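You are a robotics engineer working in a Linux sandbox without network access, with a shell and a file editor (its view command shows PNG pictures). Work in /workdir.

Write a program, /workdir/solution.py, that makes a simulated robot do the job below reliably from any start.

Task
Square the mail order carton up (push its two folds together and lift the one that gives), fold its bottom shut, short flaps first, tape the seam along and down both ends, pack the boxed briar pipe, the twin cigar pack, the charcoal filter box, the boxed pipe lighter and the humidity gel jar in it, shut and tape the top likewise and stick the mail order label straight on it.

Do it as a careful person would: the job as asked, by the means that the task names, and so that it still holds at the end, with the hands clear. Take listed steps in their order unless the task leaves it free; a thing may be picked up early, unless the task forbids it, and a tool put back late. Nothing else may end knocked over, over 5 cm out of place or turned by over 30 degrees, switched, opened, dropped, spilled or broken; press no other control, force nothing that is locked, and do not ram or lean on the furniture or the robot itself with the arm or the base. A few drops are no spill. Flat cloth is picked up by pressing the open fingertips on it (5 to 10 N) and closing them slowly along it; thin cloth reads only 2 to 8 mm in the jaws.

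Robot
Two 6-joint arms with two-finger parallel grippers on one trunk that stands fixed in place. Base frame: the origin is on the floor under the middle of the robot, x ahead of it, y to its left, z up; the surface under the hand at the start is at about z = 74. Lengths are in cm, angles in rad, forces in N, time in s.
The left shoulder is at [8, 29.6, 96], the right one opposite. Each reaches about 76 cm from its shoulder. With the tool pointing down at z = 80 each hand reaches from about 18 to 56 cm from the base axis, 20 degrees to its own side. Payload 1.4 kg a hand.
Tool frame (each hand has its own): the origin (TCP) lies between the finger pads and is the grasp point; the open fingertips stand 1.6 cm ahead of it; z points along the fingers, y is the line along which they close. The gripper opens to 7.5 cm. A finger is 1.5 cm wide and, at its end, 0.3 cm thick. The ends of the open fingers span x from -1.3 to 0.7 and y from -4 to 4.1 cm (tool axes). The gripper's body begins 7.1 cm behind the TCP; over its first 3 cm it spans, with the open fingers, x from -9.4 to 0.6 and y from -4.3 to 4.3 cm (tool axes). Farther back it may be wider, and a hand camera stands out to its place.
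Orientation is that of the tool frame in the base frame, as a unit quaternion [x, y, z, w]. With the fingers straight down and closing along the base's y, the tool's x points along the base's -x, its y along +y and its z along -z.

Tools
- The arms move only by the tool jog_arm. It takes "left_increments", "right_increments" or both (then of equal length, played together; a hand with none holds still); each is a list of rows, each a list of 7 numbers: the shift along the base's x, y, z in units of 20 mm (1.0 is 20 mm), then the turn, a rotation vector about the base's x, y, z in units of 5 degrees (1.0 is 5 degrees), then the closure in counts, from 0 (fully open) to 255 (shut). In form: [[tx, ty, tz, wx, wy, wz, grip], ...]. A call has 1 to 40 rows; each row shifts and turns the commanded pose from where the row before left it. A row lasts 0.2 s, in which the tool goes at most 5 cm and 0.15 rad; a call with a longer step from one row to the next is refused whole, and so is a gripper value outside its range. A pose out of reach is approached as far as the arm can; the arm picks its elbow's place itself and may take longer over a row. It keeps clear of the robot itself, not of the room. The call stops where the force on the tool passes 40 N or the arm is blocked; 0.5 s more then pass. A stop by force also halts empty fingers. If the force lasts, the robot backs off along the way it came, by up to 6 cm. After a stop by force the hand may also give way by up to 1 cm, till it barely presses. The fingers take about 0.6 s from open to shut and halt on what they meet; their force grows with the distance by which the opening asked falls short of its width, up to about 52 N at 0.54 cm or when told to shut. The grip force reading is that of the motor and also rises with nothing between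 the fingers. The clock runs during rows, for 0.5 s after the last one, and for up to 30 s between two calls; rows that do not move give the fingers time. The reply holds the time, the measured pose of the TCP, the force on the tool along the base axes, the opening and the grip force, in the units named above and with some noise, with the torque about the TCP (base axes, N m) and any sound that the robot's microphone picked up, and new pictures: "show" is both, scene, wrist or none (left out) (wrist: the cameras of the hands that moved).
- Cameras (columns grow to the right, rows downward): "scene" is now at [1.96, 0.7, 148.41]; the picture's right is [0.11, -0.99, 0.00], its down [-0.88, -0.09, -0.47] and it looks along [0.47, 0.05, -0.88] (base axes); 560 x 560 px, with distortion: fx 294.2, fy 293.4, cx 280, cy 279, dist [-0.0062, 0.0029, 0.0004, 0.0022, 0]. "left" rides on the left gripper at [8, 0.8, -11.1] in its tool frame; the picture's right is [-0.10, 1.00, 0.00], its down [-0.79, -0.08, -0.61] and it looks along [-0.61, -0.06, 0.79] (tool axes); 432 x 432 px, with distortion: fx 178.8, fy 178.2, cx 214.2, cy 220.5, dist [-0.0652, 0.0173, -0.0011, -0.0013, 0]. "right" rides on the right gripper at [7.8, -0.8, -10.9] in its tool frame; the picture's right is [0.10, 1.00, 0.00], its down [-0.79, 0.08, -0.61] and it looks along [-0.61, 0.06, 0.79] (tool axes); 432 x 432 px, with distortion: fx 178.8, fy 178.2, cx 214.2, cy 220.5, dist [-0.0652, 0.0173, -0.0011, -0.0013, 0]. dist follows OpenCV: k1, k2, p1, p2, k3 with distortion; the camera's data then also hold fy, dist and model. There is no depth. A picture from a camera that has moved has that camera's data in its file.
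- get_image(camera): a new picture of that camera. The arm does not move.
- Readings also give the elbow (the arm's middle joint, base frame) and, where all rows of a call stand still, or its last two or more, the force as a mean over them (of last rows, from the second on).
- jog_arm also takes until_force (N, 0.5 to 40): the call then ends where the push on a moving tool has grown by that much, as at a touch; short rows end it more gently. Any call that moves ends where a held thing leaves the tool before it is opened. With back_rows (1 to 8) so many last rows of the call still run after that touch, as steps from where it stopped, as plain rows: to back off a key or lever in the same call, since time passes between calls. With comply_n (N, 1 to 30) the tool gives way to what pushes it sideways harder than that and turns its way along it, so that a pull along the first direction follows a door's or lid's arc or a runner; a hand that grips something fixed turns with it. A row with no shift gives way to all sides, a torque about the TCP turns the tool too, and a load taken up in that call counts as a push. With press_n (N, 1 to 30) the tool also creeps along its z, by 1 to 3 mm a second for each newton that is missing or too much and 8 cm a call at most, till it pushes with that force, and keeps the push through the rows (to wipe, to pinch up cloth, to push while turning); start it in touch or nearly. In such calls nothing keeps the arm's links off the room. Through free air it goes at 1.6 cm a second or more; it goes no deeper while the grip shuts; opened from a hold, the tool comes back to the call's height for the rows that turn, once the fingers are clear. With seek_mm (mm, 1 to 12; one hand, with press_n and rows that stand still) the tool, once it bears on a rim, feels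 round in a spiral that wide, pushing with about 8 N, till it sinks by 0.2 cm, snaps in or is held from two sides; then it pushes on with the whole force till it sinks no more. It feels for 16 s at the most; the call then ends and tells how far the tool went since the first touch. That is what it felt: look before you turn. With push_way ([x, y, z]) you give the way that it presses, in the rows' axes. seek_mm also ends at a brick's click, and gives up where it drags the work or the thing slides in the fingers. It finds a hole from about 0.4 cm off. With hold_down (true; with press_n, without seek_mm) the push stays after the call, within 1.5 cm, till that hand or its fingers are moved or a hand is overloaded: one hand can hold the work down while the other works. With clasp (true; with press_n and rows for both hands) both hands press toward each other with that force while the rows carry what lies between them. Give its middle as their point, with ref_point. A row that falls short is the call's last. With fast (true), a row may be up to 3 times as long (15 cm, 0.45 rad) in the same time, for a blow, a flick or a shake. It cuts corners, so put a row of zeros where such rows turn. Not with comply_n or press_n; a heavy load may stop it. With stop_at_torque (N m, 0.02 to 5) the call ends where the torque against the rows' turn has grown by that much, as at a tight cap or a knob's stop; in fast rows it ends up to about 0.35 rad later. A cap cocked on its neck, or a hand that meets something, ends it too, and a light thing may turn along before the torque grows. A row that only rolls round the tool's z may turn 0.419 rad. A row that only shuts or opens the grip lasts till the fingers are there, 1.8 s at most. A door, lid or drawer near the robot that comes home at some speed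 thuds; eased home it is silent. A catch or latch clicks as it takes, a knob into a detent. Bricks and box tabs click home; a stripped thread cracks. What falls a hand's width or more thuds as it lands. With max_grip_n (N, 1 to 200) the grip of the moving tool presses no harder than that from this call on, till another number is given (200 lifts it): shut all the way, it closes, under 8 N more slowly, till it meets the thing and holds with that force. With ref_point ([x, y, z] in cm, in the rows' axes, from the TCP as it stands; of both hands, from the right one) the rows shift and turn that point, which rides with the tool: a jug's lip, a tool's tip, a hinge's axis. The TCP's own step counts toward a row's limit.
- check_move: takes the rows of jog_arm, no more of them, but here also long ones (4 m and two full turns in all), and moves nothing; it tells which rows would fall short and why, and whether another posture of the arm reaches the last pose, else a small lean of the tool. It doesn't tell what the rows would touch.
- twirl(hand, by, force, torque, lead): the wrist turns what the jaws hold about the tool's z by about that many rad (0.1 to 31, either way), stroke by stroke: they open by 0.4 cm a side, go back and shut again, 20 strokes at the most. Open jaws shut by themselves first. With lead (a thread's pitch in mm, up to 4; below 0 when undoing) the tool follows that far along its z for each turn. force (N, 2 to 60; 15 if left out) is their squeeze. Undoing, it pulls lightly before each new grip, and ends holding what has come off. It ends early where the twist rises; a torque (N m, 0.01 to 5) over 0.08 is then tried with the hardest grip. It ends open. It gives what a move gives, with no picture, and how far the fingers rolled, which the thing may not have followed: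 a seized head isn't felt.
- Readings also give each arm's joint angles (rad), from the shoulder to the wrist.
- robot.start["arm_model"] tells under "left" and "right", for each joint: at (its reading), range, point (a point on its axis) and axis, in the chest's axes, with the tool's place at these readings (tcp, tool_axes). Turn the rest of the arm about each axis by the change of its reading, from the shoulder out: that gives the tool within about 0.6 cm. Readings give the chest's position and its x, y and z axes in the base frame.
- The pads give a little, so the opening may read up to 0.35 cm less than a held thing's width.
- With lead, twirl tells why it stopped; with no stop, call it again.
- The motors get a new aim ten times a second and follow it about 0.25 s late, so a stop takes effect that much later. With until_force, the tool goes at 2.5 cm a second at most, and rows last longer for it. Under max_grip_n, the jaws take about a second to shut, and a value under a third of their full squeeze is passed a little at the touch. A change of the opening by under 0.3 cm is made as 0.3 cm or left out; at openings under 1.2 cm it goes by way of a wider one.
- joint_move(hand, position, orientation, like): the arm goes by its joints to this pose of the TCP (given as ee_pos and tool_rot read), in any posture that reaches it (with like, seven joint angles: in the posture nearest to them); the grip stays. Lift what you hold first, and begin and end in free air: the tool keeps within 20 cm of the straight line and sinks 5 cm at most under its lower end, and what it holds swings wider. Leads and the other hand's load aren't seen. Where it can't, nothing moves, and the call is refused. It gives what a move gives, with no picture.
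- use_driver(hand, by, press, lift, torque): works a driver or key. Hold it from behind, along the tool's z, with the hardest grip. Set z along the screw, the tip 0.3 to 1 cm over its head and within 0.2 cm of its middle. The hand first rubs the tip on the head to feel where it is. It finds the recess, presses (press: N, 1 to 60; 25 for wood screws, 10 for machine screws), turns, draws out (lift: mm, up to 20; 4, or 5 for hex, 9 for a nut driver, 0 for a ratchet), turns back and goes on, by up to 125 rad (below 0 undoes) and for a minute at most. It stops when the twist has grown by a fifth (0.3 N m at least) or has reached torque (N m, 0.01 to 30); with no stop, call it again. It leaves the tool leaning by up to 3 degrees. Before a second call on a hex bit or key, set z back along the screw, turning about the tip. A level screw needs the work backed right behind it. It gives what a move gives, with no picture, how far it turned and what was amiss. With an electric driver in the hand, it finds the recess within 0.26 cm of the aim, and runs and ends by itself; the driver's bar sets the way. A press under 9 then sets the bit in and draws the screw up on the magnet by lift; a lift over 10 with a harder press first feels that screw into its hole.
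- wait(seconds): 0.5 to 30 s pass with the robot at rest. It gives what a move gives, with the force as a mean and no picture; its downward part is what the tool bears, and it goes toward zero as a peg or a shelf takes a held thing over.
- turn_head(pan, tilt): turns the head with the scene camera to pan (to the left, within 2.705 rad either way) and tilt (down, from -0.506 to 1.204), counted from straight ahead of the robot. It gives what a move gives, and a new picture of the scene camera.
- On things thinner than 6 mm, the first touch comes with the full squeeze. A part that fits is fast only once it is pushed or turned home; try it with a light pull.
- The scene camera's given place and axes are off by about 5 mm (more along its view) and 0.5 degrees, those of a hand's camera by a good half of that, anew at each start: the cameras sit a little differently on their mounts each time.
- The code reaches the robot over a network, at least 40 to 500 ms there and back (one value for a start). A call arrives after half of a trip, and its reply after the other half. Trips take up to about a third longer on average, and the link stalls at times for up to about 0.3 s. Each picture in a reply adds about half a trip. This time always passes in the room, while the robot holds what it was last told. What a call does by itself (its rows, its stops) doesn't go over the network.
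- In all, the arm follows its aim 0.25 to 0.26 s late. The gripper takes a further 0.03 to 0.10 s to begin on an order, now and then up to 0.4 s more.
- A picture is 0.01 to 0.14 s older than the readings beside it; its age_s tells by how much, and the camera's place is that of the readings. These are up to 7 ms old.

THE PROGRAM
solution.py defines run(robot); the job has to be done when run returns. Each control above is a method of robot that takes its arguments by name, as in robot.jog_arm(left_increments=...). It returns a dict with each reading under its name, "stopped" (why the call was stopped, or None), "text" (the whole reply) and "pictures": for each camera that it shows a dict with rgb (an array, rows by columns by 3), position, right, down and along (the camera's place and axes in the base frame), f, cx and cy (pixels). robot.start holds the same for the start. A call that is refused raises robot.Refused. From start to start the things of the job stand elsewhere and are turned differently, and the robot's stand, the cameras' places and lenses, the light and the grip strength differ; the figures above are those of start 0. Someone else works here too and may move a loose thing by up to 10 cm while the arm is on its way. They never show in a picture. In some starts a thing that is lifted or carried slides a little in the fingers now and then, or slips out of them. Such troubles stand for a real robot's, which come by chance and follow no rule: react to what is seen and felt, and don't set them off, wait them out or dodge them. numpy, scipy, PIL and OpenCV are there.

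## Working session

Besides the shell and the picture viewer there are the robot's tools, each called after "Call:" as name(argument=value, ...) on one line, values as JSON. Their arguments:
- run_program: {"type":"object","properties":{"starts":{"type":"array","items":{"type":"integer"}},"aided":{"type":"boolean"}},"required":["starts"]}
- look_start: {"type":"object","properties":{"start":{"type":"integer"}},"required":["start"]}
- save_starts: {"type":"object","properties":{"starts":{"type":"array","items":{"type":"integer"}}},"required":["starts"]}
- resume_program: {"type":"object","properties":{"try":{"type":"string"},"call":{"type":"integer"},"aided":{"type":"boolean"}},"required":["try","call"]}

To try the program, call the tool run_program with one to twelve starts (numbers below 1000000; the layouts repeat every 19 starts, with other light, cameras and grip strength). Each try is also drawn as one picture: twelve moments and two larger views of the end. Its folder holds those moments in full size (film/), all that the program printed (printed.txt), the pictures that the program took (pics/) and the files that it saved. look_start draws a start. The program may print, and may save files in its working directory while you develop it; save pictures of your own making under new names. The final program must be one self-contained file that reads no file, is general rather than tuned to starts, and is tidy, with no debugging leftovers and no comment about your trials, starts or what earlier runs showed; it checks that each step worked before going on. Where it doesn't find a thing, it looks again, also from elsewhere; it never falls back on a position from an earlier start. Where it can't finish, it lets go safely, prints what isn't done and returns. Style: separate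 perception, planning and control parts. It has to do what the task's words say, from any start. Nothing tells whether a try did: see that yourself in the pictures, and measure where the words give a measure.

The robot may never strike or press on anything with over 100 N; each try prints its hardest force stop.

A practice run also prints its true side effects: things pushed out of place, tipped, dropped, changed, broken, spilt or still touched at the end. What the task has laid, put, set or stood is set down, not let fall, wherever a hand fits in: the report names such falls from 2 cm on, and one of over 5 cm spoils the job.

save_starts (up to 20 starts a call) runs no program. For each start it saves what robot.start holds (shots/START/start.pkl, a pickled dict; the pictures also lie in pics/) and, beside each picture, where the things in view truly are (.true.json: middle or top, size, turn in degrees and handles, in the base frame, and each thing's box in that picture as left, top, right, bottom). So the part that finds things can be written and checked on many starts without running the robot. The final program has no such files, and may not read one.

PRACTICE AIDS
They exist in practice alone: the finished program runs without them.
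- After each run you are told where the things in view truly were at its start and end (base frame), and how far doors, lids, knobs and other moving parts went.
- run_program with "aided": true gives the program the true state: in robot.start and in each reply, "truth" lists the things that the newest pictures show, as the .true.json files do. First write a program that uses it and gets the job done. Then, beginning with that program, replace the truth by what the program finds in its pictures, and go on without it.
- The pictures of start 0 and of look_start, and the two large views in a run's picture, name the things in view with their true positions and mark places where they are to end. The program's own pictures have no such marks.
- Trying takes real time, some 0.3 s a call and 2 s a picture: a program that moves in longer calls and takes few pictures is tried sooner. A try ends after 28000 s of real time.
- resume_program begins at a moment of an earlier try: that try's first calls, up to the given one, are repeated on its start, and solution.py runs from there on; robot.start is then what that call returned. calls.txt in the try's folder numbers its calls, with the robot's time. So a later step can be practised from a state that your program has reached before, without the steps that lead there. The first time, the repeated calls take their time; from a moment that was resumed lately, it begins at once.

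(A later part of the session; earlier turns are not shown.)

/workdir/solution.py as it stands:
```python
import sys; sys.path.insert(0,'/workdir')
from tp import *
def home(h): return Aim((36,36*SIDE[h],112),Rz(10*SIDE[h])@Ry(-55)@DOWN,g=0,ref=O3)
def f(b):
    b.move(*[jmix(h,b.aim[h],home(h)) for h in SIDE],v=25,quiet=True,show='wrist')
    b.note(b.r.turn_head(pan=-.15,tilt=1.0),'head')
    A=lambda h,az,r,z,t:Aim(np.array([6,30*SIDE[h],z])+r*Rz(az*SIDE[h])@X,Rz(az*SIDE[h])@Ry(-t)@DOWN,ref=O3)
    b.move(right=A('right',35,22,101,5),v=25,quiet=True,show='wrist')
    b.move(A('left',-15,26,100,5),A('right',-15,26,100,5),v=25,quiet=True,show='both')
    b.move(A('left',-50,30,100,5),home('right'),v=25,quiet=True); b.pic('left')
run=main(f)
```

```bash
cd /workdir && for n in 017 018 020 023 024 026 027 028; do echo "=== $n"; cat runs/${n}_*/solution.py; echo "--- out"; cut -c1-190 runs/${n}_*/out.txt | head -40; done
```

```text
=== 017
import sys; sys.path.insert(0,'/workdir')
from dv import *
def f(b):
    T=b.T['carton']; c=np.array(T['centre']); c[2]=74; F=Rz(T['yaw']+90); u=F@-Y; v=F@X
    RL=F@Rx(-45)@DOWN; RR=F@Rx(35)@DOWN
    L=Aim(c-14*u+10*Z,RL,g=255); R=Aim(c+31*u+10*Z,RR,g=255)
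    b.move(L,R); L=L.by(-9*Z); R=R.by(-9*Z); b.move(L,R,v=10)
    L=L.by(-1*Z).but(F=-3*Z); R=R.by(-1*Z).but(F=-3*Z); b.move(L,R,v=3,tag='table')
    zl,zr=b.tip('left')[2]-74,b.tip('right')[2]-74
    L=Aim(c-12.5*u+zl*Z,RL,-2*Z); R=Aim(c+29.5*u+zr*Z,RR,-1*Z)
    b.move(L,R,v=3,tag='folds'); b.angles()
    P=16
    b.move(L.but(F=P*u-2*Z),R.but(F=-P*u),v=5,tag='push',show='scene'); b.angles()
    for h in (3,6,9):
        d=unit(42*u+h*Z); s=42-np.sqrt(42**2-h*h)
        b.move(L.by(s*u).but(F=P*d-(2+P*d[2])*Z*0-4*Z),R.by(h*Z).but(F=-P*d),v=3,tag=f'lift{h}',hold=5); b.angles()
    b.pic('scene')
run=main(f)
--- out
#1          t=4 l [38.9 17.6 84.3] err [-0.1  0.3  0.3] r [ 0. -0.  0.] push [-0. -2. -1.] w 0.0 
#1          t=4 r [ 32.8 -27.5  84.2] err [ 0.2 -0.2  0.2] r [-1. -0. -0.] push [ 0.  2. -2.] w 0.0 
#2          t=5 l [39.1 17.4 75.3] err [0.2 0.2 0.3] r [ 0. -1.  0.] push [-0. -2. -1.] w 0.0 
#2          t=5 r [ 33.  -27.6  75.1] err [ 0.3 -0.3  0.1] r [-1. -0. -0.] push [ 0.  2. -2.] w 0.0 
#3 table    t=7 l [39.2 17.6 73.8] err [ 0.2  0.3 -0.2] r [ 1. -1. -0.] push [-0. -1. -2.] w 0.0 
#3 table    t=7 r [ 33.1 -27.7  74.4] err [ 0.4 -0.4  0.4] r [-1. -1.  0.] push [ 0.  3. -7.] w 0.0 
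#4 folds    t=8 l [39.4 17.1 73.8] err [0.6 1.3 0. ] r [ 2. -1.  1.] push [-1. -5. -5.] w 0.0 
#4 folds    t=8 r [ 33.2 -26.9  74.5] err [ 0.3 -1.1  0.1] r [-2. -0. -1.] push [ 1.  5. -6.] w 0.0 
   A lw=2 rw=2 [([37.0, 3.4, 74.2], -98.0, 0)] [([32.6, 4.0, 82.8], -98.0)]
#5 push     t=10 l [38.7 15.2 74.1] err [-0.1 -0.5  0.3] r [-1.  0. -0.] push [ -2. -14.  -1.] w 0.0 
#5 push     t=10 r [ 32.8 -25.3  74.9] err [-0.1  0.5  0.5] r [1. 0. 0.] push [ 3. 16. -1.] w 0.0 
   A lw=2 rw=2 [([37.1, 3.6, 74.2], -98.0, 0)] [([32.6, 4.2, 82.8], -98.0)]
#6 lift3    t=13 l [38.7 15.2 74.1] err [-0.  -0.5  0.3] r [-1.  0. -0.] push [ -2. -14.  -2.] w 0.0 
#6 lift3    t=13 r [ 32.2 -25.2  77. ] err [-0.7  0.6 -0.5] r [1. 1. 0.] push [ 2. 12.  3.] w 0.0 
   A lw=2 rw=2 [([36.9, 3.6, 74.8], -99.0, 3)] [([32.5, 4.7, 83.4], -99.0)]
#7 lift6    t=16 l [38.7 15.1 74.1] err [-0.  -0.3  0.3] r [-1. -0. -0.] push [ -2. -15.  -2.] w 0.0 
#7 lift6    t=16 r [ 31.8 -25.   80.2] err [-1.1  0.8 -0.2] r [1. 3. 1.] push [ 3. 12.  2.] w 0.0 
   A lw=2 rw=2 [([36.7, 3.5, 75.7], -100.0, 7)] [([32.5, 5.4, 84.3], -100.0)]
#8 lift9    t=19 l [38.7 14.6 74.2] err [ 0.1 -0.2  0.3] r [-1. -0. -0.] push [ -2. -15.  -1.] w 0.0 
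#8 lift9    t=19 r [ 31.7 -24.9  83.1] err [-1.2  0.9 -0.4] r [2. 3. 0.] push [ 3. 11.  1.] w 0.0 
   A lw=2 rw=2 [([36.7, 3.2, 76.6], -100.0, 11)] [([32.6, 5.6, 85.1], -100.0)]
=== 018
import sys; sys.path.insert(0,'/workdir')
from dv import *
def f(b):
    c=np.array([37,3.4,74]); F=Rz(-8); u=F@-Y; v=F@X
    L,R=b.aim['left'],b.aim['right']; d=unit(42*u+3*Z)
    for P in (19,22,25,28):
        b.move(L.but(F=P*d-4*Z),R.but(F=-P*d+1.5*Z),v=5,tag=f'P{P}',hold=5); b.angles()
        if b.T['left wall']['now']>5: break
    b.pic('scene'); b.wait(2); b.angles(); b.show('left'); b.show('right'); b.pic('left'); b.pic('right')
run=main(f,(17,6))
--- out
#7 P19      t=15 l [38.6 15.2 74.1] err [-0.1 -0.5  0.3] r [-1. -0. -0.] push [ -3. -17.  -2.] w 0.0 
#7 P19      t=15 r [ 32.1 -25.1  77.4] err [-0.8  0.7 -0.1] r [1. 2. 1.] push [ 3. 16.  2.] w 0.0 
   A lw=2 rw=2 [([36.8, 3.6, 74.9], -99.0, 3)] [([32.5, 4.8, 83.5], -99.0)]
#8 P22      t=18 l [38.7 15.1 74.2] err [-0.1 -0.6  0.3] r [-1. -0. -1.] push [ -3. -20.  -2.] w 0.0 
#8 P22      t=18 r [ 31.9 -24.9  77.6] err [-1.   1.   0.2] r [2. 2. 1.] push [ 4. 19.  1.] w 0.0 
   A lw=11 rw=11 [([36.8, 3.6, 74.2], -99.0, 0)] [([32.4, 4.3, 82.8], -99.0)]
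   A lw=11 rw=11 [([36.8, 3.6, 74.2], -99.0, 0)] [([32.4, 4.3, 82.8], -99.0)]
#10          t=20 l [38.7 15.1 74.2] err [-0.1 -0.6  0.3] r [-1. -0. -1.] push [ -3. -20.  -2.] w 0.0 
#10          t=20 r [ 31.9 -24.9  77.6] err [-1.   1.   0.2] r [2. 2. 1.] push [ 4. 19.  1.] w 0.0 
=== 020
import sys; sys.path.insert(0,'/workdir')
from dv import *
def f(b):
    c=np.array([37,3.4,74]); F=Rz(-8); u=F@-Y; v=F@X
    L,R=b.aim['left'],b.aim['right']
    def st(th,P,s=0,r=15.8):
        l=c+(s-12.5)*u; rr=c+(s+12.5)*u+r*(cosd(th)*u+sind(th)*Z)+.5*Z+.3*(sind(th)*u-cosd(th)*Z); d=unit(rr-l)
        return L.but(p=l,F=P*d-(P*d[2]+1.5)*Z),R.but(p=rr,F=-P*d)
    for seg in ([(20,16),(30,8),(40,6),(50,5),(60,5)],[(70,4),(80,4),(90,3),(100,3),(108,3)]):
        S=[st(*a) for a in seg]; b.move([a[0] for a in S],[a[1] for a in S],v=8,tag=f'th{seg[-1][0]}'); b.angles()
    L=b.aim['left'].but(F=O3); top=c-6*u+17.3*Z
    b.move([L.by(-3*u+3*Z),L.by(-10*u+10*Z),L.by(-10*u+22*Z),L.but(p=top+4*Z)],v=25,tag='over'); b.angles()
    b.move(L.but(p=top,F=-4*Z),v=5,tag='ontop',show='scene'); b.angles()
    R=b.aim['right'].but(F=O3)
    b.move(right=[R.by(8*u+4*Z),R.by(20*u+8*Z)],tag='leave',show='scene'); b.angles()
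run=main(f,(18,8))
--- out
#9 th60     t=20 l [38.8 16.  73.9] err [ 0.1  0.2 -0.1] r [ 0. -0. -0.] push [-1. -5. -2.] w 0.0 
#9 th60     t=20 r [ 33.6 -17.4  87.4] err [-0.6 -0.3 -0.7] r [-1.  1.  0.] push [1. 4. 0.] w 0.0 
   A lw=56 rw=56 [([37.1, 4.0, 74.2], -99.0, 0)] [([32.7, 4.7, 82.9], -99.0)]
#10 th108    t=23 l [38.8 16.1 73.9] err [ 0.1  0.3 -0.1] r [ 0. -0. -0.] push [-0. -3. -2.] w 0.0 
#10 th108    t=23 r [35.3 -4.7 89.2] err [-0.6 -0.3 -0.4] r [-1.  1.  0.] push [ 1.  2. -1.] w 0.0 
   A lw=105 rw=105 [([37.4, 3.9, 74.8], -98.0, 2)] [([32.9, 4.7, 83.4], -98.0)]
!! margin over left 7 13 -0.07 [40.3 26.8 97.1] [-0.19, 0.66, 1.19, 1.61, 0.84, -0.45]
STOP over left hand out of reach, approached as far as the arm can: row 8 (row 8: joint 4 at its end (1 is at the shoulder); short by 1.7 cm and 0.0 rad)
#11 over     t=26 l [40.3 26.  93.3] err [0. 0. 0.] r [0. 0. 0.] push [0. 0. 0.] w 0.0 left hand out of reach, approached as far as the a
   A lw=83 rw=83 [([39.1, 16.1, 86.1], -99.0, 37)] [([34.0, 11.6, 93.1], -99.0)]
!! margin ontop left 0 17 0.06 [40.3 26.2 94.2] [-0.17, 0.66, 1.3, 1.48, 0.85, -0.43]
#12 ontop    t=30 l [38.6 11.8 90.5] err [ 0.7  2.5 -0.8] r [ 6. -1.  2.] push [-1. -8. -6.] w 0.0 
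   A lw=135 rw=135 [([37.2, 3.0, 82.5], -100.0, 42)] []
#13 leave    t=32 r [ 32.8 -24.2  97.4] err [-0.3  0.  -0.2] r [-1.  1. -0.] push [ 0. -0.  1.] w 0.0 
   A lw=47 rw=47 [([36.7, 1.3, 82.6], -99.0, 42)] [([31.4, -3.7, 89.0], -99.0)]
=== 023
import sys; sys.path.insert(0,'/workdir')
from dv import *
def pinch(p,tilt,yaw=0,g=None):
    F=Rz(yaw); return Aim(p,frame(F@(sind(tilt)*X-cosd(tilt)*Z),F@-Y),g=g,ref=(0,0,-1))
def f(b):
    c=np.array([37.5,6.7,74]); F=Rz(-9); u=F@-Y; v=F@X
    L,R=b.aim['left'],b.aim['right']
    b.move(L.by(4*Y+14*Z),[R.by(6*u-.5*Z),R.by(13*u-Z),R.by(16*u+8*Z)],v=6,tag='letgo',hold=10,show='scene'); b.angles()
    t=b.T['carton']; c=np.array(t['centre']); yaw=t['yaw']+90; F=Rz(yaw); u=F@-Y; v=F@X
    th=b.T['right wall']['now']; h=17*sind(th); print(c,th)
    E=c+(8.5*cosd(th)+1)*u-13.55*v+h*Z
    a=pinch(E+.8*Z,55,yaw,g=0)
    b.move(right=[pinch(E+12*Z+12*u,45,yaw,g=0),a.by(-6*a.R[:,2]+Z)],v=20,w=40,tag='pre',show='both'); b.angles()
    b.move(right=a,v=6,tag='in',show='wrist'); b.angles()
    b.move(right=a.but(g=255).by(2.5*Z+.5*v),v=3,hold=3,tag='shut',show='scene',max_grip_n=30); b.angles()
    b.load['right']=(1.1,np.array([0,0,8.]))
    P=np.array([31,-3,100.5])
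    b.move(right=pinch((E+P)/2+3*Z,30,yaw),v=8,tag='half',show='scene'); b.angles()
    b.move(right=pinch(P+3*Z,14,0),v=8,tag='up',show='scene'); b.angles()
    b.load['right']=None
    b.move(right=pinch(P+.6*Z-X,9,0),v=4,tag='down',show='scene'); b.angles()
    b.move(right=pinch(P+.6*Z-X,9,0,g=100),hold=3,tag='open'); b.angles()
    b.move(right=[pinch(P+6*Z-X,22,0),pinch(P+8*Z-22*Y,25,0)],tag='off',show='scene'); b.angles()
run=main(f,(21,14))
--- out
#15 letgo    t=43 l [39.9 28.3 96.6] err [-0.2 -0.1 -0.4] r [-0.  1. -0.] push [0. 1. 1.] w 7.48 
#15 letgo    t=43 r [ 33.  -21.6  93.3] err [-0.3 -0.1 -0.7] r [-0.  1. -0.] push [ 0. -2.  3.] w 0.0 
   A lw=54 rw=54 [([37.5, 6.7, 74.2], -99.0, 0)] [([33.1, 7.4, 82.8], -99.0)]
[37.5  6.7 74.2] 54.4
#16 pre      t=48 r [18.3  3.5 93.2] err [-0.1 -0.2 -0.1] r [ 0.  1. -0.] push [0. 1. 1.] w 7.5 
   A lw=54 rw=54 [([37.5, 6.7, 74.2], -99.0, 0)] [([33.1, 7.4, 82.8], -99.0)]
#17 in       t=50 r [22.9  3.1 89. ] err [-0.3  0.2  0.2] r [ 1.  1. -0.] push [ 2.  0. -1.] w 7.5 
   A lw=54 rw=54 [([37.5, 6.7, 74.2], -99.0, 0)] [([33.1, 7.4, 82.8], -99.0)]
#18 shut     t=52 r [23.3  2.7 90.5] err [-0.4 -0.1 -0.8] r [-1.  1. -0.] push [0. 1. 1.] w 2.66 
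   A lw=55 rw=55 [([37.5, 6.6, 74.6], -99.0, 3)] [([33.4, 7.2, 83.5], -99.0)]
#19 half     t=55 r [27.8 -0.  97.4] err [0.7 0.  0.2] r [ 0. -3. -1.] push [-3. -0. -0.] w 0.31 
   A bbf=-7 ltf=-2 lw=16 rw=16 [([36.0, 11.2, 83.4], -100.0, 45)] []
#20 up       t=57 r [ 31.1  -2.7 104.1] err [0.1 0.3 0.6] r [ 2. -2. -1.] push [ 0. -1. -2.] w 0.31 
   A bbf=-3 lw=39 rw=39 [([26.1, 6.4, 86.7], -91.0, 69)] [([32.6, 6.3, 94.0], -91.0)]
#21 down     t=58 r [ 31.   -3.3 102.8] err [ 1.  -0.3  1.7] r [ 1. -4. -1.] push [-1.  0. -7.] w 0.31 
   A bbf=2 lw=31 rw=31 [([26.8, 7.1, 87.1], -91.0, 76)] [([34.1, 7.0, 93.5], -91.0)]
#22 open     t=60 r [ 30.3  -3.2 101.6] err [ 0.3 -0.2  0.5] r [ 0. -1. -1.] push [-0.  0. -1.] w 4.58 
   A lw=37 rw=37 [([26.6, 7.1, 87.0], -91.0, 73)] [([33.6, 7.0, 93.8], -91.0)]
#23 off      t=63 r [ 31.3 -25.1 108.5] err [ 0.3 -0.1 -0. ] r [-0.  0. -0.] push [-1.  1.  1.] w 4.58 
   A lw=42 rw=42 [([33.1, 7.1, 87.6], -93.0, 90)] [([41.8, 6.6, 92.1], -93.0)]
=== 024
import sys; sys.path.insert(0,'/workdir')
from dv import *
def f(b):
    W=np.array([44.4,-6,92.7]); yaw=-3; F=Rz(yaw); u=F@-Y; v=F@X
    a=pinch(W+5*u+8.5*Z,3,yaw,g=0,skew=-30)
    b.move(right=[a.by(5*Z+5*u),a],v=10,tag='in'); 
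    b.move(right=a.but(g=255),hold=7,tag='shut',show='scene'); b.angles()
    H=W-8.5*v-12.5*u
    def fork(p,F=O3,beta=50): return Aim(p,clasp('left',O3,85,yaw=yaw,beta=beta).R@Rz(180),F,0,ref=(-.5,0,1.6))
    def arc(al,r): return H+r*(sind(al)*u+cosd(al)*Z)
    b.move([fork(H-18*u+4*v+6*Z),fork(H-13*u+4*v+5*Z)],tag='pre',show='scene'); b.angles()
    b.move([fork(H-6*u+2*v+5*Z,1*u),fork(H-.5*u+5*Z,3*u)],v=5,tag='sq',show='scene'); b.angles()
    for al in(15,30,60,90):
        b.move(fork(arc(al,6),3*(cosd(al)*u-sind(al)*Z),beta=50+al/9),v=4,tag=f'f{al}',show='scene'); b.angles()
    b.move(fork(arc(60,9),beta=60),v=4,tag='ease',show='scene'); b.angles()
    b.move(fork(arc(10,12)),v=6,tag='off',show='scene'); b.angles()
    b.wait(5); b.pic('scene'); b.angles()
run=main(f,(23,23))
--- out
#24 in       t=66 r [ 44.1 -11.2 101.9] err [-0.1 -0.2  0.7] r [ 1. -1. -0.] push [ 1.  1. -3.] w 7.48 
#25 shut     t=72 r [ 44.  -11.2 101.2] err [-0.1 -0.2  0. ] r [0. 0. 0.] push [ 0.  0. -1.] w 0.29 
   A bbf=2 lw=46 rw=46 [([32.9, 6.5, 87.6], -93.0, 90)] [([41.6, 6.0, 92.1], -93.0)]
!! margin pre left 13 24 -0.06 [40.8 27.7 98.5] [-0.24, 0.55, 1.28, 1.6, 0.67, -1.13]
STOP pre left hand out of reach, approached as far as the arm can: row 10 (row 10: joint 4 at its end (1 is at the shoulder); short by 0.2 cm and 0.052 rad)
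#26 pre      t=74 l [41.1 27.2 97.3] err [0. 0. 0.] r [0. 0. 0.] push [-0.  0.  0.] w 7.48 left hand out of reach, approached as far as the a
   A bbf=2 lw=46 rw=46 [([32.9, 6.5, 87.6], -93.0, 90)] [([41.6, 6.0, 92.1], -93.0)]
!! margin sq left 0 22 0.03 [40.4 27.6 98. ] [-0.3, 0.56, 1.38, 1.51, 0.57, -0.76]
#27 sq       t=80 l [36.6  6.6 97.8] err [-0.  -0.8  0.1] r [-1. -1. -1.] push [-1. -0.  1.] w 7.48 
   A bbf=2 lbf=4 lw=90 rw=90 [([27.4, -5.0, 87.6], -93.0, 90)] [([36.1, -5.4, 92.1], -93.0)]
#28 f15      t=81 l [36.3  5.7 98.3] err [-0.2  0.3 -0.1] r [ 1. -1.  0.] push [-1. -3. -0.] w 7.48 
   A bbf=2 lbf=8 lw=91 rw=91 [([27.4, -5.5, 87.6], -93.0, 90)] [([36.0, -6.0, 92.1], -93.0)]
#29 f30      t=82 l [36.3  5.4 97.2] err [-0.1  1.4 -0.6] r [3. 0. 2.] push [-1. -5. -1.] w 7.48 
   A bbf=2 lbf=9 lw=93 rw=93 [([27.3, -6.1, 87.6], -93.0, 90)] [([36.0, -6.6, 92.1], -93.0)]
#30 f60      t=84 l [36.2  4.3 95.5] err [-0.1  2.6 -0.2] r [4. 0. 3.] push [ 0. -7. -6.] w 7.48 
   A lbf=13 lw=97 rw=97 [([27.3, -7.9, 87.6], -93.0, 90)] [([36.0, -8.4, 92.1], -93.0)]
#31 f90      t=86 l [36.4  4.2 93.6] err [0.1 3.2 0.9] r [ 5. -0.  4.] push [  1.  -8. -12.] w 7.48 
   A lbf=19 lw=96 rw=96 [([27.3, -8.0, 87.6], -94.0, 90)] [([36.0, -8.5, 92.1], -94.0)]
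#32 ease     t=89 l [36.2  2.7 96.8] err [-0.   3.6 -0.4] r [ 7. -0.  4.] push [-0. -7. -3.] w 7.48 
   A lbf=22 lw=96 rw=96 [([27.2, -8.0, 87.6], -94.0, 90)] [([35.8, -8.6, 92.1], -94.0)]
#33 off      t=91 l [ 36.4   4.6 103.9] err [-0.1 -0.2 -0.6] r [ 1. -0.  0.] push [-1.  1.  3.] w 7.48 
   A lbf=9 lw=81 rw=81 [([27.5, -3.0, 87.6], -94.0, 90)] [([36.2, -3.6, 92.1], -94.0)]
   A lbf=9 lw=81 rw=81 [([27.5, -3.0, 87.6], -94.0, 90)] [([36.2, -3.6, 92.1], -94.0)]
=== 026
import sys; sys.path.insert(0,'/workdir')
from dv import *
def f(b):
    yaw=-4; F=Rz(yaw); u=F@-Y; v=F@X
    H=np.array([36.5,6.8,92.7])+1.5*v; h='left'
    def arc(al,r): return H+r*(sind(al)*u+cosd(al)*Z)
    def nor(al): return cosd(al)*u-sind(al)*Z
    a=b.aim['right']
    def go(al,P,r=7,tag=''):
        b.move(fork(h,arc(al,r),P*nor(al),yaw=yaw,psi=80),a.but(F=-max(0,P*cosd(al)-1)*u),v=4,tag=tag or f'f{al:.0f}',show='scene',quiet=True); b.show(h,f'{al:.0f}'); b.angles()
    b.move([fork(h,arc(-15,12),yaw=yaw,psi=78),fork(h,arc(-20,7.5),yaw=yaw,psi=80)],tag='pre')
    al=0
    for k in range(9):
        act=b.T['left bottom flap']['now']
        al=min(act+16,92) if not DRY else min(k*12,92)
        go(al,5)
        if al>=92: break
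    go(30,0,11,'off'); b.wait(5); b.pic('scene'); b.angles()
    go(45,0,7); go(70,3); go(90,4); go(110,4,6.5); go(70,0,8); go(30,0,11,'off'); b.wait(5); b.pic('scene'); b.angles()
run=main(f,(24,35))
--- out
#36 pre      t=99 l [ 38.3   9.4 100.1] err [0.2 0.2 0.4] r [ 1. -1.  0.] push [-0. -1. -1.] w 7.48 
#37 25       t=101 l [37.1  3.7 99. ] err [-0.7 -0.1 -0. ] r [ 0.  0. -1.] push [-0. -4. -2.] w 7.48 
   A bbf=2 lbf=22 lw=92 rw=92 [([27.1, -5.9, 87.6], -93.0, 90)] [([35.7, -6.3, 92.1], -93.0)]
#38 38       t=103 l [37.3  3.6 97.9] err [-0.4  1.2 -0.4] r [2. 1. 1.] push [ 0. -7. -4.] w 7.48 
   A lbf=22 lw=93 rw=93 [([27.1, -6.5, 87.6], -93.0, 90)] [([35.8, -6.9, 92.1], -93.0)]
#39 38       t=104 l [37.3  3.6 97.9] err [-0.4  1.2 -0.3] r [2. 1. 1.] push [ 0. -7. -4.] w 7.48 
   A lbf=22 lw=93 rw=93 [([27.1, -6.5, 87.6], -93.0, 90)] [([35.8, -6.9, 92.1], -93.0)]
#40 38       t=105 l [37.3  3.6 97.9] err [-0.4  1.2 -0.3] r [2. 1. 1.] push [ 0. -7. -4.] w 7.48 
   A lbf=22 lw=93 rw=93 [([27.1, -6.5, 87.6], -93.0, 90)] [([35.8, -6.9, 92.1], -93.0)]
#41 38       t=106 l [37.3  3.6 97.8] err [-0.4  1.3 -0.4] r [3. 1. 1.] push [ 0. -7. -4.] w 7.48 
   A lbf=22 lw=93 rw=93 [([27.1, -6.5, 87.6], -93.0, 90)] [([35.8, -6.9, 92.1], -93.0)]
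#42 38       t=107 l [37.3  3.6 97.8] err [-0.4  1.3 -0.4] r [3. 1. 1.] push [ 0. -7. -4.] w 7.48 
   A lbf=22 lw=93 rw=93 [([27.1, -6.5, 87.6], -93.0, 90)] [([35.8, -6.9, 92.1], -93.0)]
#43 38       t=108 l [37.3  3.6 97.8] err [-0.4  1.3 -0.4] r [3. 1. 1.] push [ 0. -7. -4.] w 7.48 
   A lbf=22 lw=93 rw=93 [([27.1, -6.5, 87.6], -93.0, 90)] [([35.8, -6.9, 92.1], -93.0)]
#44 38       t=109 l [37.3  3.6 97.8] err [-0.4  1.3 -0.4] r [3. 1. 1.] push [ 0. -7. -4.] w 7.48 
   A lbf=22 lw=93 rw=93 [([27.1, -6.5, 87.6], -93.0, 90)] [([35.8, -6.9, 92.1], -93.0)]
#45 38       t=110 l [37.3  3.6 97.8] err [-0.4  1.3 -0.4] r [3. 1. 1.] push [ 0. -7. -4.] w 7.48 
   A lbf=22 lw=93 rw=93 [([27.1, -6.5, 87.6], -93.0, 90)] [([35.8, -6.9, 92.1], -93.0)]
#46 30       t=112 l [ 37.7   1.9 102.2] err [ 0.1  0.7 -0. ] r [ 1. -1.  0.] push [-0. -2. -1.] w 7.48 
   A lbf=19 lw=93 rw=93 [([27.1, -6.5, 87.6], -93.0, 90)] [([35.8, -6.9, 92.1], -93.0)]
   A lbf=19 lw=93 rw=93 [([27.1, -6.5, 87.6], -93.0, 90)] [([35.8, -6.9, 92.1], -93.0)]
#49 45       t=120 l [ 37.7   0.3 101.4] err [ 0.1 -1.5  3.8] r [-6. -3. -1.] push [ 3. -3. -9.] w 7.48 
   A lbf=33 lw=93 rw=93 [([27.1, -6.5, 87.6], -93.0, 90)] [([35.8, -6.9, 92.1], -93.0)]
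#50 70       t=122 l [37.6 -0.9 97.4] err [ 0.  -1.1  2.3] r [-4. -2. -1.] push [ 2. -2. -8.] w 7.48 
   A lbf=61 lw=92 rw=92 [([27.2, -6.4, 87.6], -93.0, 90)] [([35.8, -6.8, 92.1], -93.0)]
#51 90       t=124 l [36.9 -0.4 93. ] err [-0.6 -0.1  0.3] r [-0.  1.  0.] push [ 1. -1. -6.] w 7.48 
   A lbf=102 lw=88 rw=88 [([27.3, -5.2, 87.6], -93.0, 90)] [([35.9, -5.7, 92.1], -93.0)]
#52 110      t=126 l [37.   0.3 90.8] err [-0.6 -0.3  0.3] r [-0.  0.  0.] push [ 1.  1. -4.] w 7.48 
   A bbf=2 lbf=121 lw=87 rw=87 [([27.4, -4.5, 87.6], -94.0, 90)] [([36.1, -5.0, 92.1], -94.0)]
#53 70       t=128 l [37.4 -0.7 95. ] err [-0.   0.1 -0.4] r [ 1. -0. -0.] push [-1.  0.  1.] w 7.48 
   A bbf=2 lbf=85 lw=88 rw=88 [([27.5, -4.4, 87.6], -94.0, 90)] [([36.2, -5.0, 92.1], -94.0)]
#54 30       t=131 l [ 37.6   1.  101.4] err [-0.1 -0.2 -0.9] r [ 1. -0.  0.] push [-1.  2.  3.] w 7.48 
   A bbf=2 lbf=65 lw=88 rw=88 [([27.5, -4.4, 87.6], -94.0, 90)] [([36.2, -5.0, 92.1], -94.0)]
   A bbf=2 lbf=65 lw=88 rw=88 [([27.5, -4.4, 87.6], -94.0, 90)] [([36.2, -5.0, 92.1], -94.0)]
=== 027
import sys; sys.path.insert(0,'/workdir')
from dv import *
def f(b):
    C=np.array([36.15,-5.35,92.7]); yaw=-4; F=Rz(yaw); u=F@-Y; v=F@X
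    n={h:SIDE[h]*u for h in SIDE}; H={h:C-12.6*n[h] for h in SIDE}
    def arc(h,al,r): return H[h]+r*(sind(al)*n[h]+cosd(al)*Z)
    def nor(h,al): return cosd(al)*n[h]-sind(al)*Z
    def A(h,al,P,r=6.5): return fork(h,arc(h,al,r),P*nor(h,al),yaw=yaw,psi=80,tilt=np.interp(al,[80,135],[40,18]))
    def look(): b.pic('scene'); b.angles()
    a=b.aim['right']
    b.move([A('left',55,0,7),A('left',90,3),A('left',115,4),A('left',140,5)],v=5,tag='over',show='scene'); b.angles()
    b.move([A('left',110,1),A('left',80,0),A('left',50,0,8)],v=15,tag='off',show='scene'); b.angles(); b.wait(3); look()
    b.move([A('left',90,3),A('left',110,5)],v=6,tag='hold',quiet=True)
    b.move(right=a.but(g=140,F=O3),hold=3,tag='open',max_grip_n=200,quiet=True)
    b.move(right=[a.by(5*Z-2*X),A('right',-20,0,13),A('right',-20,0,7.5)],tag='pre',show='scene'); b.angles()
    for al in(15,30,50,70):
        b.move(A('left',110,6).but(F=-7*Z+max(0,5*cosd(al)-2)*u),A('right',al,5,7.2),v=4,tag=f'f{al}',show='scene'); b.angles()
    b.move(*[[A(h,110,4),A(h,140,5)] for h in SIDE],v=5,tag='over',show='scene'); b.angles(); b.wait(30)
    b.move(*[[A(h,110,1),A(h,80,0),A(h,45,0,9)] for h in SIDE],v=15,tag='off',show='scene'); b.angles(); b.wait(3); look(); b.wait(20); look()
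run=main(f,(26,56))
--- out
#57 over     t=142 l [36.5  2.3 88.6] err [-0.3 -0.8  0.9] r [-2. -0.  0.] push [ 2.  4. -7.] w 7.48 
   A bbf=2 lbf=135 lw=87 [([28.0, -2.7, 87.6], -96.0, 89)] [([36.5, -3.6, 92.2], -96.0)]
#58 off      t=144 l [36.7  1.1 97.1] err [ 0.1  0.  -0.7] r [ 1. -0.  0.] push [-1.  1.  3.] w 7.48 
   A bbf=2 lbf=97 lw=88 rw=88 [([27.8, -3.4, 87.6], -94.0, 89)] [([36.4, -4.0, 92.2], -94.0)]
   A bbf=2 lbf=97 lw=88 rw=88 [([27.8, -3.4, 87.6], -94.0, 89)] [([36.4, -4.0, 92.2], -94.0)]
#63 pre      t=156 r [ 35.3 -20.4  99.8] err [0.2 0.1 0.1] r [0. 0. 0.] push [-0. -0.  0.] w 7.5 
   A lbf=122 lw=87 rw=87 [([27.5, -1.4, 87.6], -97.0, 90)] [([36.1, -2.4, 92.1], -97.0)]
#64 f15      t=158 l [35.1  1.1 88.8] err [-1.5 -0.  -1.7] r [ 2.  3. -1.] push [-0. -1. -1.] w 7.48 
#64 f15      t=158 r [ 35.3 -14.7 100. ] err [-0.1  1.4  0.4] r [ 3. -0.  2.] push [-0.  1. -1.] w 7.5 
   A lbf=116 lw=88 rw=88 [([27.6, -0.1, 87.6], -98.0, 90)] [([36.2, -1.2, 92.1], -98.0)]
#65 f30      t=159 l [35.1  1.2 88.8] err [-1.5  0.  -1.7] r [ 2.  3. -1.] push [-0. -0. -1.] w 7.48 
#65 f30      t=159 r [ 35.1 -13.2  99.1] err [-0.4  1.2  0.2] r [3. 1. 2.] push [ 0.  1. -1.] w 7.5 
   A lbf=107 lw=88 rw=88 [([27.6, 0.6, 87.6], -95.0, 90)] [([36.2, -0.2, 92.1], -95.0)]
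#66 f50      t=161 l [34.9  1.6 88.6] err [-1.7  0.5 -1.9] r [ 3.  3. -1.] push [-0.  0. -1.] w 7.48 
#66 f50      t=161 r [ 34.9 -12.   96.8] err [-0.8  0.5 -0.5] r [1. 2. 1.] push [ 0.  1. -2.] w 7.5 
   A lbf=100 rbf=2 lw=88 rw=88 [([27.5, 1.6, 87.6], -94.0, 90)] [([36.1, 0.9, 92.1], -94.0)]
#67 f70      t=163 l [34.8  2.5 88.2] err [-1.8  1.3 -2.3] r [5. 4. 0.] push [ 0.  0. -1.] w 7.48 
#67 f70      t=163 r [ 34.8 -11.5  94.2] err [-1.  -0.3 -1. ] r [-1.  3.  0.] push [ 1.  1. -3.] w 7.5 
   A lbf=98 rbf=3 lw=88 rw=88 [([27.4, 2.6, 87.6], -95.0, 90)] [([36.1, 1.9, 92.1], -95.0)]
#68 over     t=165 l [35.5  6.1 86.5] err [-1.2  3.1 -1.3] r [7. 2. 2.] push [ 0. -0. -2.] w 7.48 
#68 over     t=165 r [ 34.2 -16.3  86.5] err [-1.4 -2.6 -1.2] r [-5.  3. -2.] push [-0. -0. -0.] w 7.5 
   A lbf=97 rbf=7 lw=88 rw=88 [([28.1, 6.3, 87.6], -96.0, 90)] [([36.7, 5.5, 92.1], -96.0)]
#70 off      t=198 l [36.6  0.9 98.4] err [ 0.1  0.  -0.7] r [ 1. -0.  0.] push [-1.  1.  3.] w 7.48 
#70 off      t=198 r [ 35.6 -11.7  98.1] err [-0.1 -0.2 -0.9] r [-1.  1. -0.] push [-1. -2.  4.] w 7.5 
   A lbf=97 rbf=7 lw=88 rw=88 [([28.1, 6.4, 87.6], -96.0, 90)] [([36.7, 5.5, 92.1], -96.0)]
   A lbf=97 rbf=7 lw=88 rw=88 [([28.1, 6.4, 87.6], -96.0, 90)] [([36.7, 5.5, 92.1], -96.0)]
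   A lbf=97 rbf=7 lw=88 rw=88 [([28.1, 6.4, 87.6], -96.0, 90)] [([36.7, 5.5, 92.1], -96.0)]
=== 028
import sys; sys.path.insert(0,'/workdir')
from dv import *
def f(b):
    C=np.array([36.7,5.15,92.7]); yaw=-6; u=Rz(yaw)@-Y; v=Rz(yaw)@X
    def look(): b.pic('scene'); b.angles()
    a=nip('left',C+8.6*v-8.5*u+8.5*Z,2,yaw,g=60,skew=-45)
    b.move([b.aim['left'].by(7*Z),a.by(4*Z-4*u).but(R=Ry(-12)@a.R),a],b.aim['right'].by(6*Z+3*u),v=12,tag='in')
    b.move(a.but(g=255),hold=4,tag='shut',show='scene'); b.angles()
    # carry to the middle
    C=np.array([38,-1,92.7]); yaw=0; u=-Y; v=X
    a=nip('left',C+8.6*v-8.5*u+8.5*Z,2,yaw,skew=-45)
    b.move([b.aim['left'].by(Z),a.by(Z),a],b.aim['right'].by(6*u),v=8,tag='carry',show='scene'); b.angles()
    Cn,yw,u,v=box(b)
    if not DRY: C=Cn; yaw=yw
    else: u=-Y; v=X
    H=C+12.6*u
    def arc(H,n,al,r): return H+r*(sind(al)*n+cosd(al)*Z)
    def nor(n,al): return cosd(al)*n-sind(al)*Z
    def A(al,P,r=6.8): return fork('right',arc(H,-u,al,r),P*nor(-u,al),yaw=yaw,psi=80,tilt=np.interp(al,[80,135],[40,18]))
    def anc(n,al,P): return a.but(F=-n*P*cosd(al)*(al<90))
    b.move(right=[A(-20,0,12),A(-20,0,7.5)],tag='pre')
    for al in(20,50,90,115,140):
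        b.move(anc(-u,al,4),A(al,4),v=5,tag=f's{al}',show='scene',quiet=True); b.show('right'); b.angles()
    b.move(right=[A(110,1),A(80,0),A(30,0,11)],tag='off',show='scene'); b.angles()
    H=C-8.6*v+6*u+.3*Z
    def N(al,P,r=6.8): return Aim(arc(H,v,al,r),Rz(yaw+20)@Ry(-25)@DOWN,P*nor(v,al),255,ref=(-.5,0,1.6))
    b.move(right=[N(-10,0,13),N(-22,0,7.5)],tag='pre')
    for al in(20,45,70,90,110):
        b.move(anc(v,al,6),N(al,6),v=5,tag=f'n{al}',show='scene',quiet=True); b.show('right'); b.angles()
    b.move(right=[N(70,0),N(30,0,8)],tag='off',show='scene'); b.angles()
run=main(f,(27,74))
--- out
#75 in       t=227 l [ 46.2  12.7 101.6] err [0.  0.  0.4] r [ 1. -1. -0.] push [-0. -1. -1.] w 5.79 
#75 in       t=227 r [ 35.3 -14.7 104.3] err [-0.1 -0.2 -0.7] r [-1.  1. -0.] push [-1. -1.  2.] w 7.5 
#76 shut     t=229 l [ 46.1  12.6 101.6] err [-0.  -0.1  0.4] r [ 0. -1. -0.] push [-0. -0. -0.] w 0.26 
   A lbf=96 rbf=7 lw=88 rw=88 [([28.1, 6.4, 87.6], -96.0, 90)] [([36.8, 5.5, 92.1], -96.0)]
#77 carry    t=232 l [ 46.7   7.5 101.8] err [0.1 0.  0.6] r [ 0. -0.  0.] push [ 1. -1. -1.] w 0.26 
#77 carry    t=232 r [ 35.4 -20.7 104.7] err [ 0.  -0.2 -0.4] r [-1.  0. -0.] push [-1. -0.  2.] w 7.5 
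   A lbf=96 rbf=7 lw=88 rw=88 [([29.4, -0.5, 87.7], -90.0, 90)] [([38.1, -0.5, 92.1], -90.0)]
#78 pre      t=234 r [ 38.4 -15.6 100. ] err [0.3 0.1 0.2] r [ 0. -0. -0.] push [-0.  0. -1.] w 7.5 
#79          t=236 r [ 37.6 -10.7  99.4] err [-0.5  0.1  0.3] r [1. 0. 1.] push [ 1.  4. -3.] w 7.5 
   A lbf=96 rbf=23 lw=88 rw=88 [([29.3, -0.5, 87.6], -91.0, 90)] [([38.0, -0.6, 92.1], -91.0)]
#80          t=237 r [37.6 -8.4 97.7] err [-0.5 -0.5  0.6] r [-0.  0. -1.] push [ 2.  6. -7.] w 7.48 
   A lbf=96 rbf=49 lw=88 rw=88 [([29.3, -0.3, 87.6], -91.0, 90)] [([38.0, -0.5, 92.1], -91.0)]
#81          t=239 r [37.6 -6.4 92.5] err [-0.5 -0.1 -0.2] r [-1.  1. -0.] push [ 1.  1. -5.] w 7.5 
   A lbf=74 rbf=109 lw=88 rw=88 [([29.5, -0.3, 87.6], -91.0, 90)] [([38.1, -0.4, 92.1], -91.0)]
#82          t=241 r [37.5 -7.3 89.4] err [-0.6 -0.3 -0.4] r [-0.  1. -0.] push [ 0. -2. -3.] w 7.5 
   A lbf=74 rbf=136 lw=88 rw=88 [([29.5, -0.4, 87.6], -91.0, 90)] [([38.1, -0.4, 92.1], -91.0)]
#83          t=242 r [37.5 -9.5 87.1] err [-0.6 -0.8 -0.4] r [-1.  2. -1.] push [ 0. -2. -2.] w 7.5 
   A lbf=74 rbf=153 rw=92 [([29.5, -2.0, 87.6], -90.0, 90)] [([38.2, -2.0, 92.1], -90.0)]
#84 off      t=245 r [ 38.1  -7.6 101.4] err [-0.  -0.  -0.9] r [-1.  1. -0.] push [-1. -1.  3.] w 7.5 
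   A lbf=74 rbf=85 lw=88 rw=88 [([29.5, -0.8, 87.6], -90.0, 90)] [([38.2, -0.7, 92.1], -90.0)]
#85 pre      t=248 r [26.7 -6.3 99.7] err [ 0.   0.2 -0.2] r [-0.  1.  0.] push [-0. -0.  2.] w 0.0 
#86          t=250 r [31.8 -7.2 99.3] err [ 0.  -0.7 -0.1] r [-1. -0. -1.] push [ 5.  1. -2.] w 0.0 
   A bbf=5 fbf=12 lbf=75 rbf=81 lw=91 rw=91 [([30.5, -2.5, 88.4], -87.0, 92)] [([39.4, -2.0, 92.5], -87.0)]
#87          t=252 r [33.2 -7.1 98. ] err [-1.1 -0.6  0.2] r [-2.  1.  0.] push [ 7.  1. -8.] w 0.0 
   A bbf=5 fbf=12 lbf=75 rbf=81 lw=91 rw=91 [([32.6, -2.5, 87.7], -86.0, 90)] [([41.2, -1.8, 92.1], -86.0)]
#88          t=254 r [34.  -7.1 96.2] err [-1.9 -0.6  0.9] r [-1.  2.  1.] push [  7.   2. -13.] w 0.0 
   A bbf=7 fbf=12 lbf=75 rbf=82 ftf=-5 lw=91 rw=91 [([34.1, -2.2, 87.6], -85.0, 90)] [([42.7, -1.4, 92.1], -85.0)]
#89          t=255 r [34.3 -7.  95.1] err [-2.  -0.5  2.1] r [-1.  1.  1.] push [  7.   4. -20.] w 0.0 
   A bbf=7 fbf=12 lbf=75 rbf=82 ftf=-9 lw=91 rw=91 [([34.6, -2.1, 87.6], -85.0, 90)] [([43.3, -1.3, 92.1], -85.0)]
#90          t=257 r [35.1 -6.7 94.5] err [-0.8 -0.2  3.8] r [ 1. -2.  0.] push [  7.   5. -25.] w 0.0 
   A bbf=7 fbf=13 lbf=76 rbf=82 ftf=-13 lw=91 rw=91 [([35.1, -2.1, 87.5], -85.0, 89)] [([43.7, -1.2, 92.0], -85.0)]
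#91 off      t=258 r [32.7 -7.1 98.9] err [-0.8 -0.6 -1. ] r [-1.  3.  0.] push [ 1. -0.  3.] w 0.0 
   A bbf=7 fbf=4 lbf=74 rbf=81 lw=89 rw=89 [([33.4, -1.4, 87.6], -87.0, 90)] [([42.0, -0.9, 92.1], -87.0)]
```

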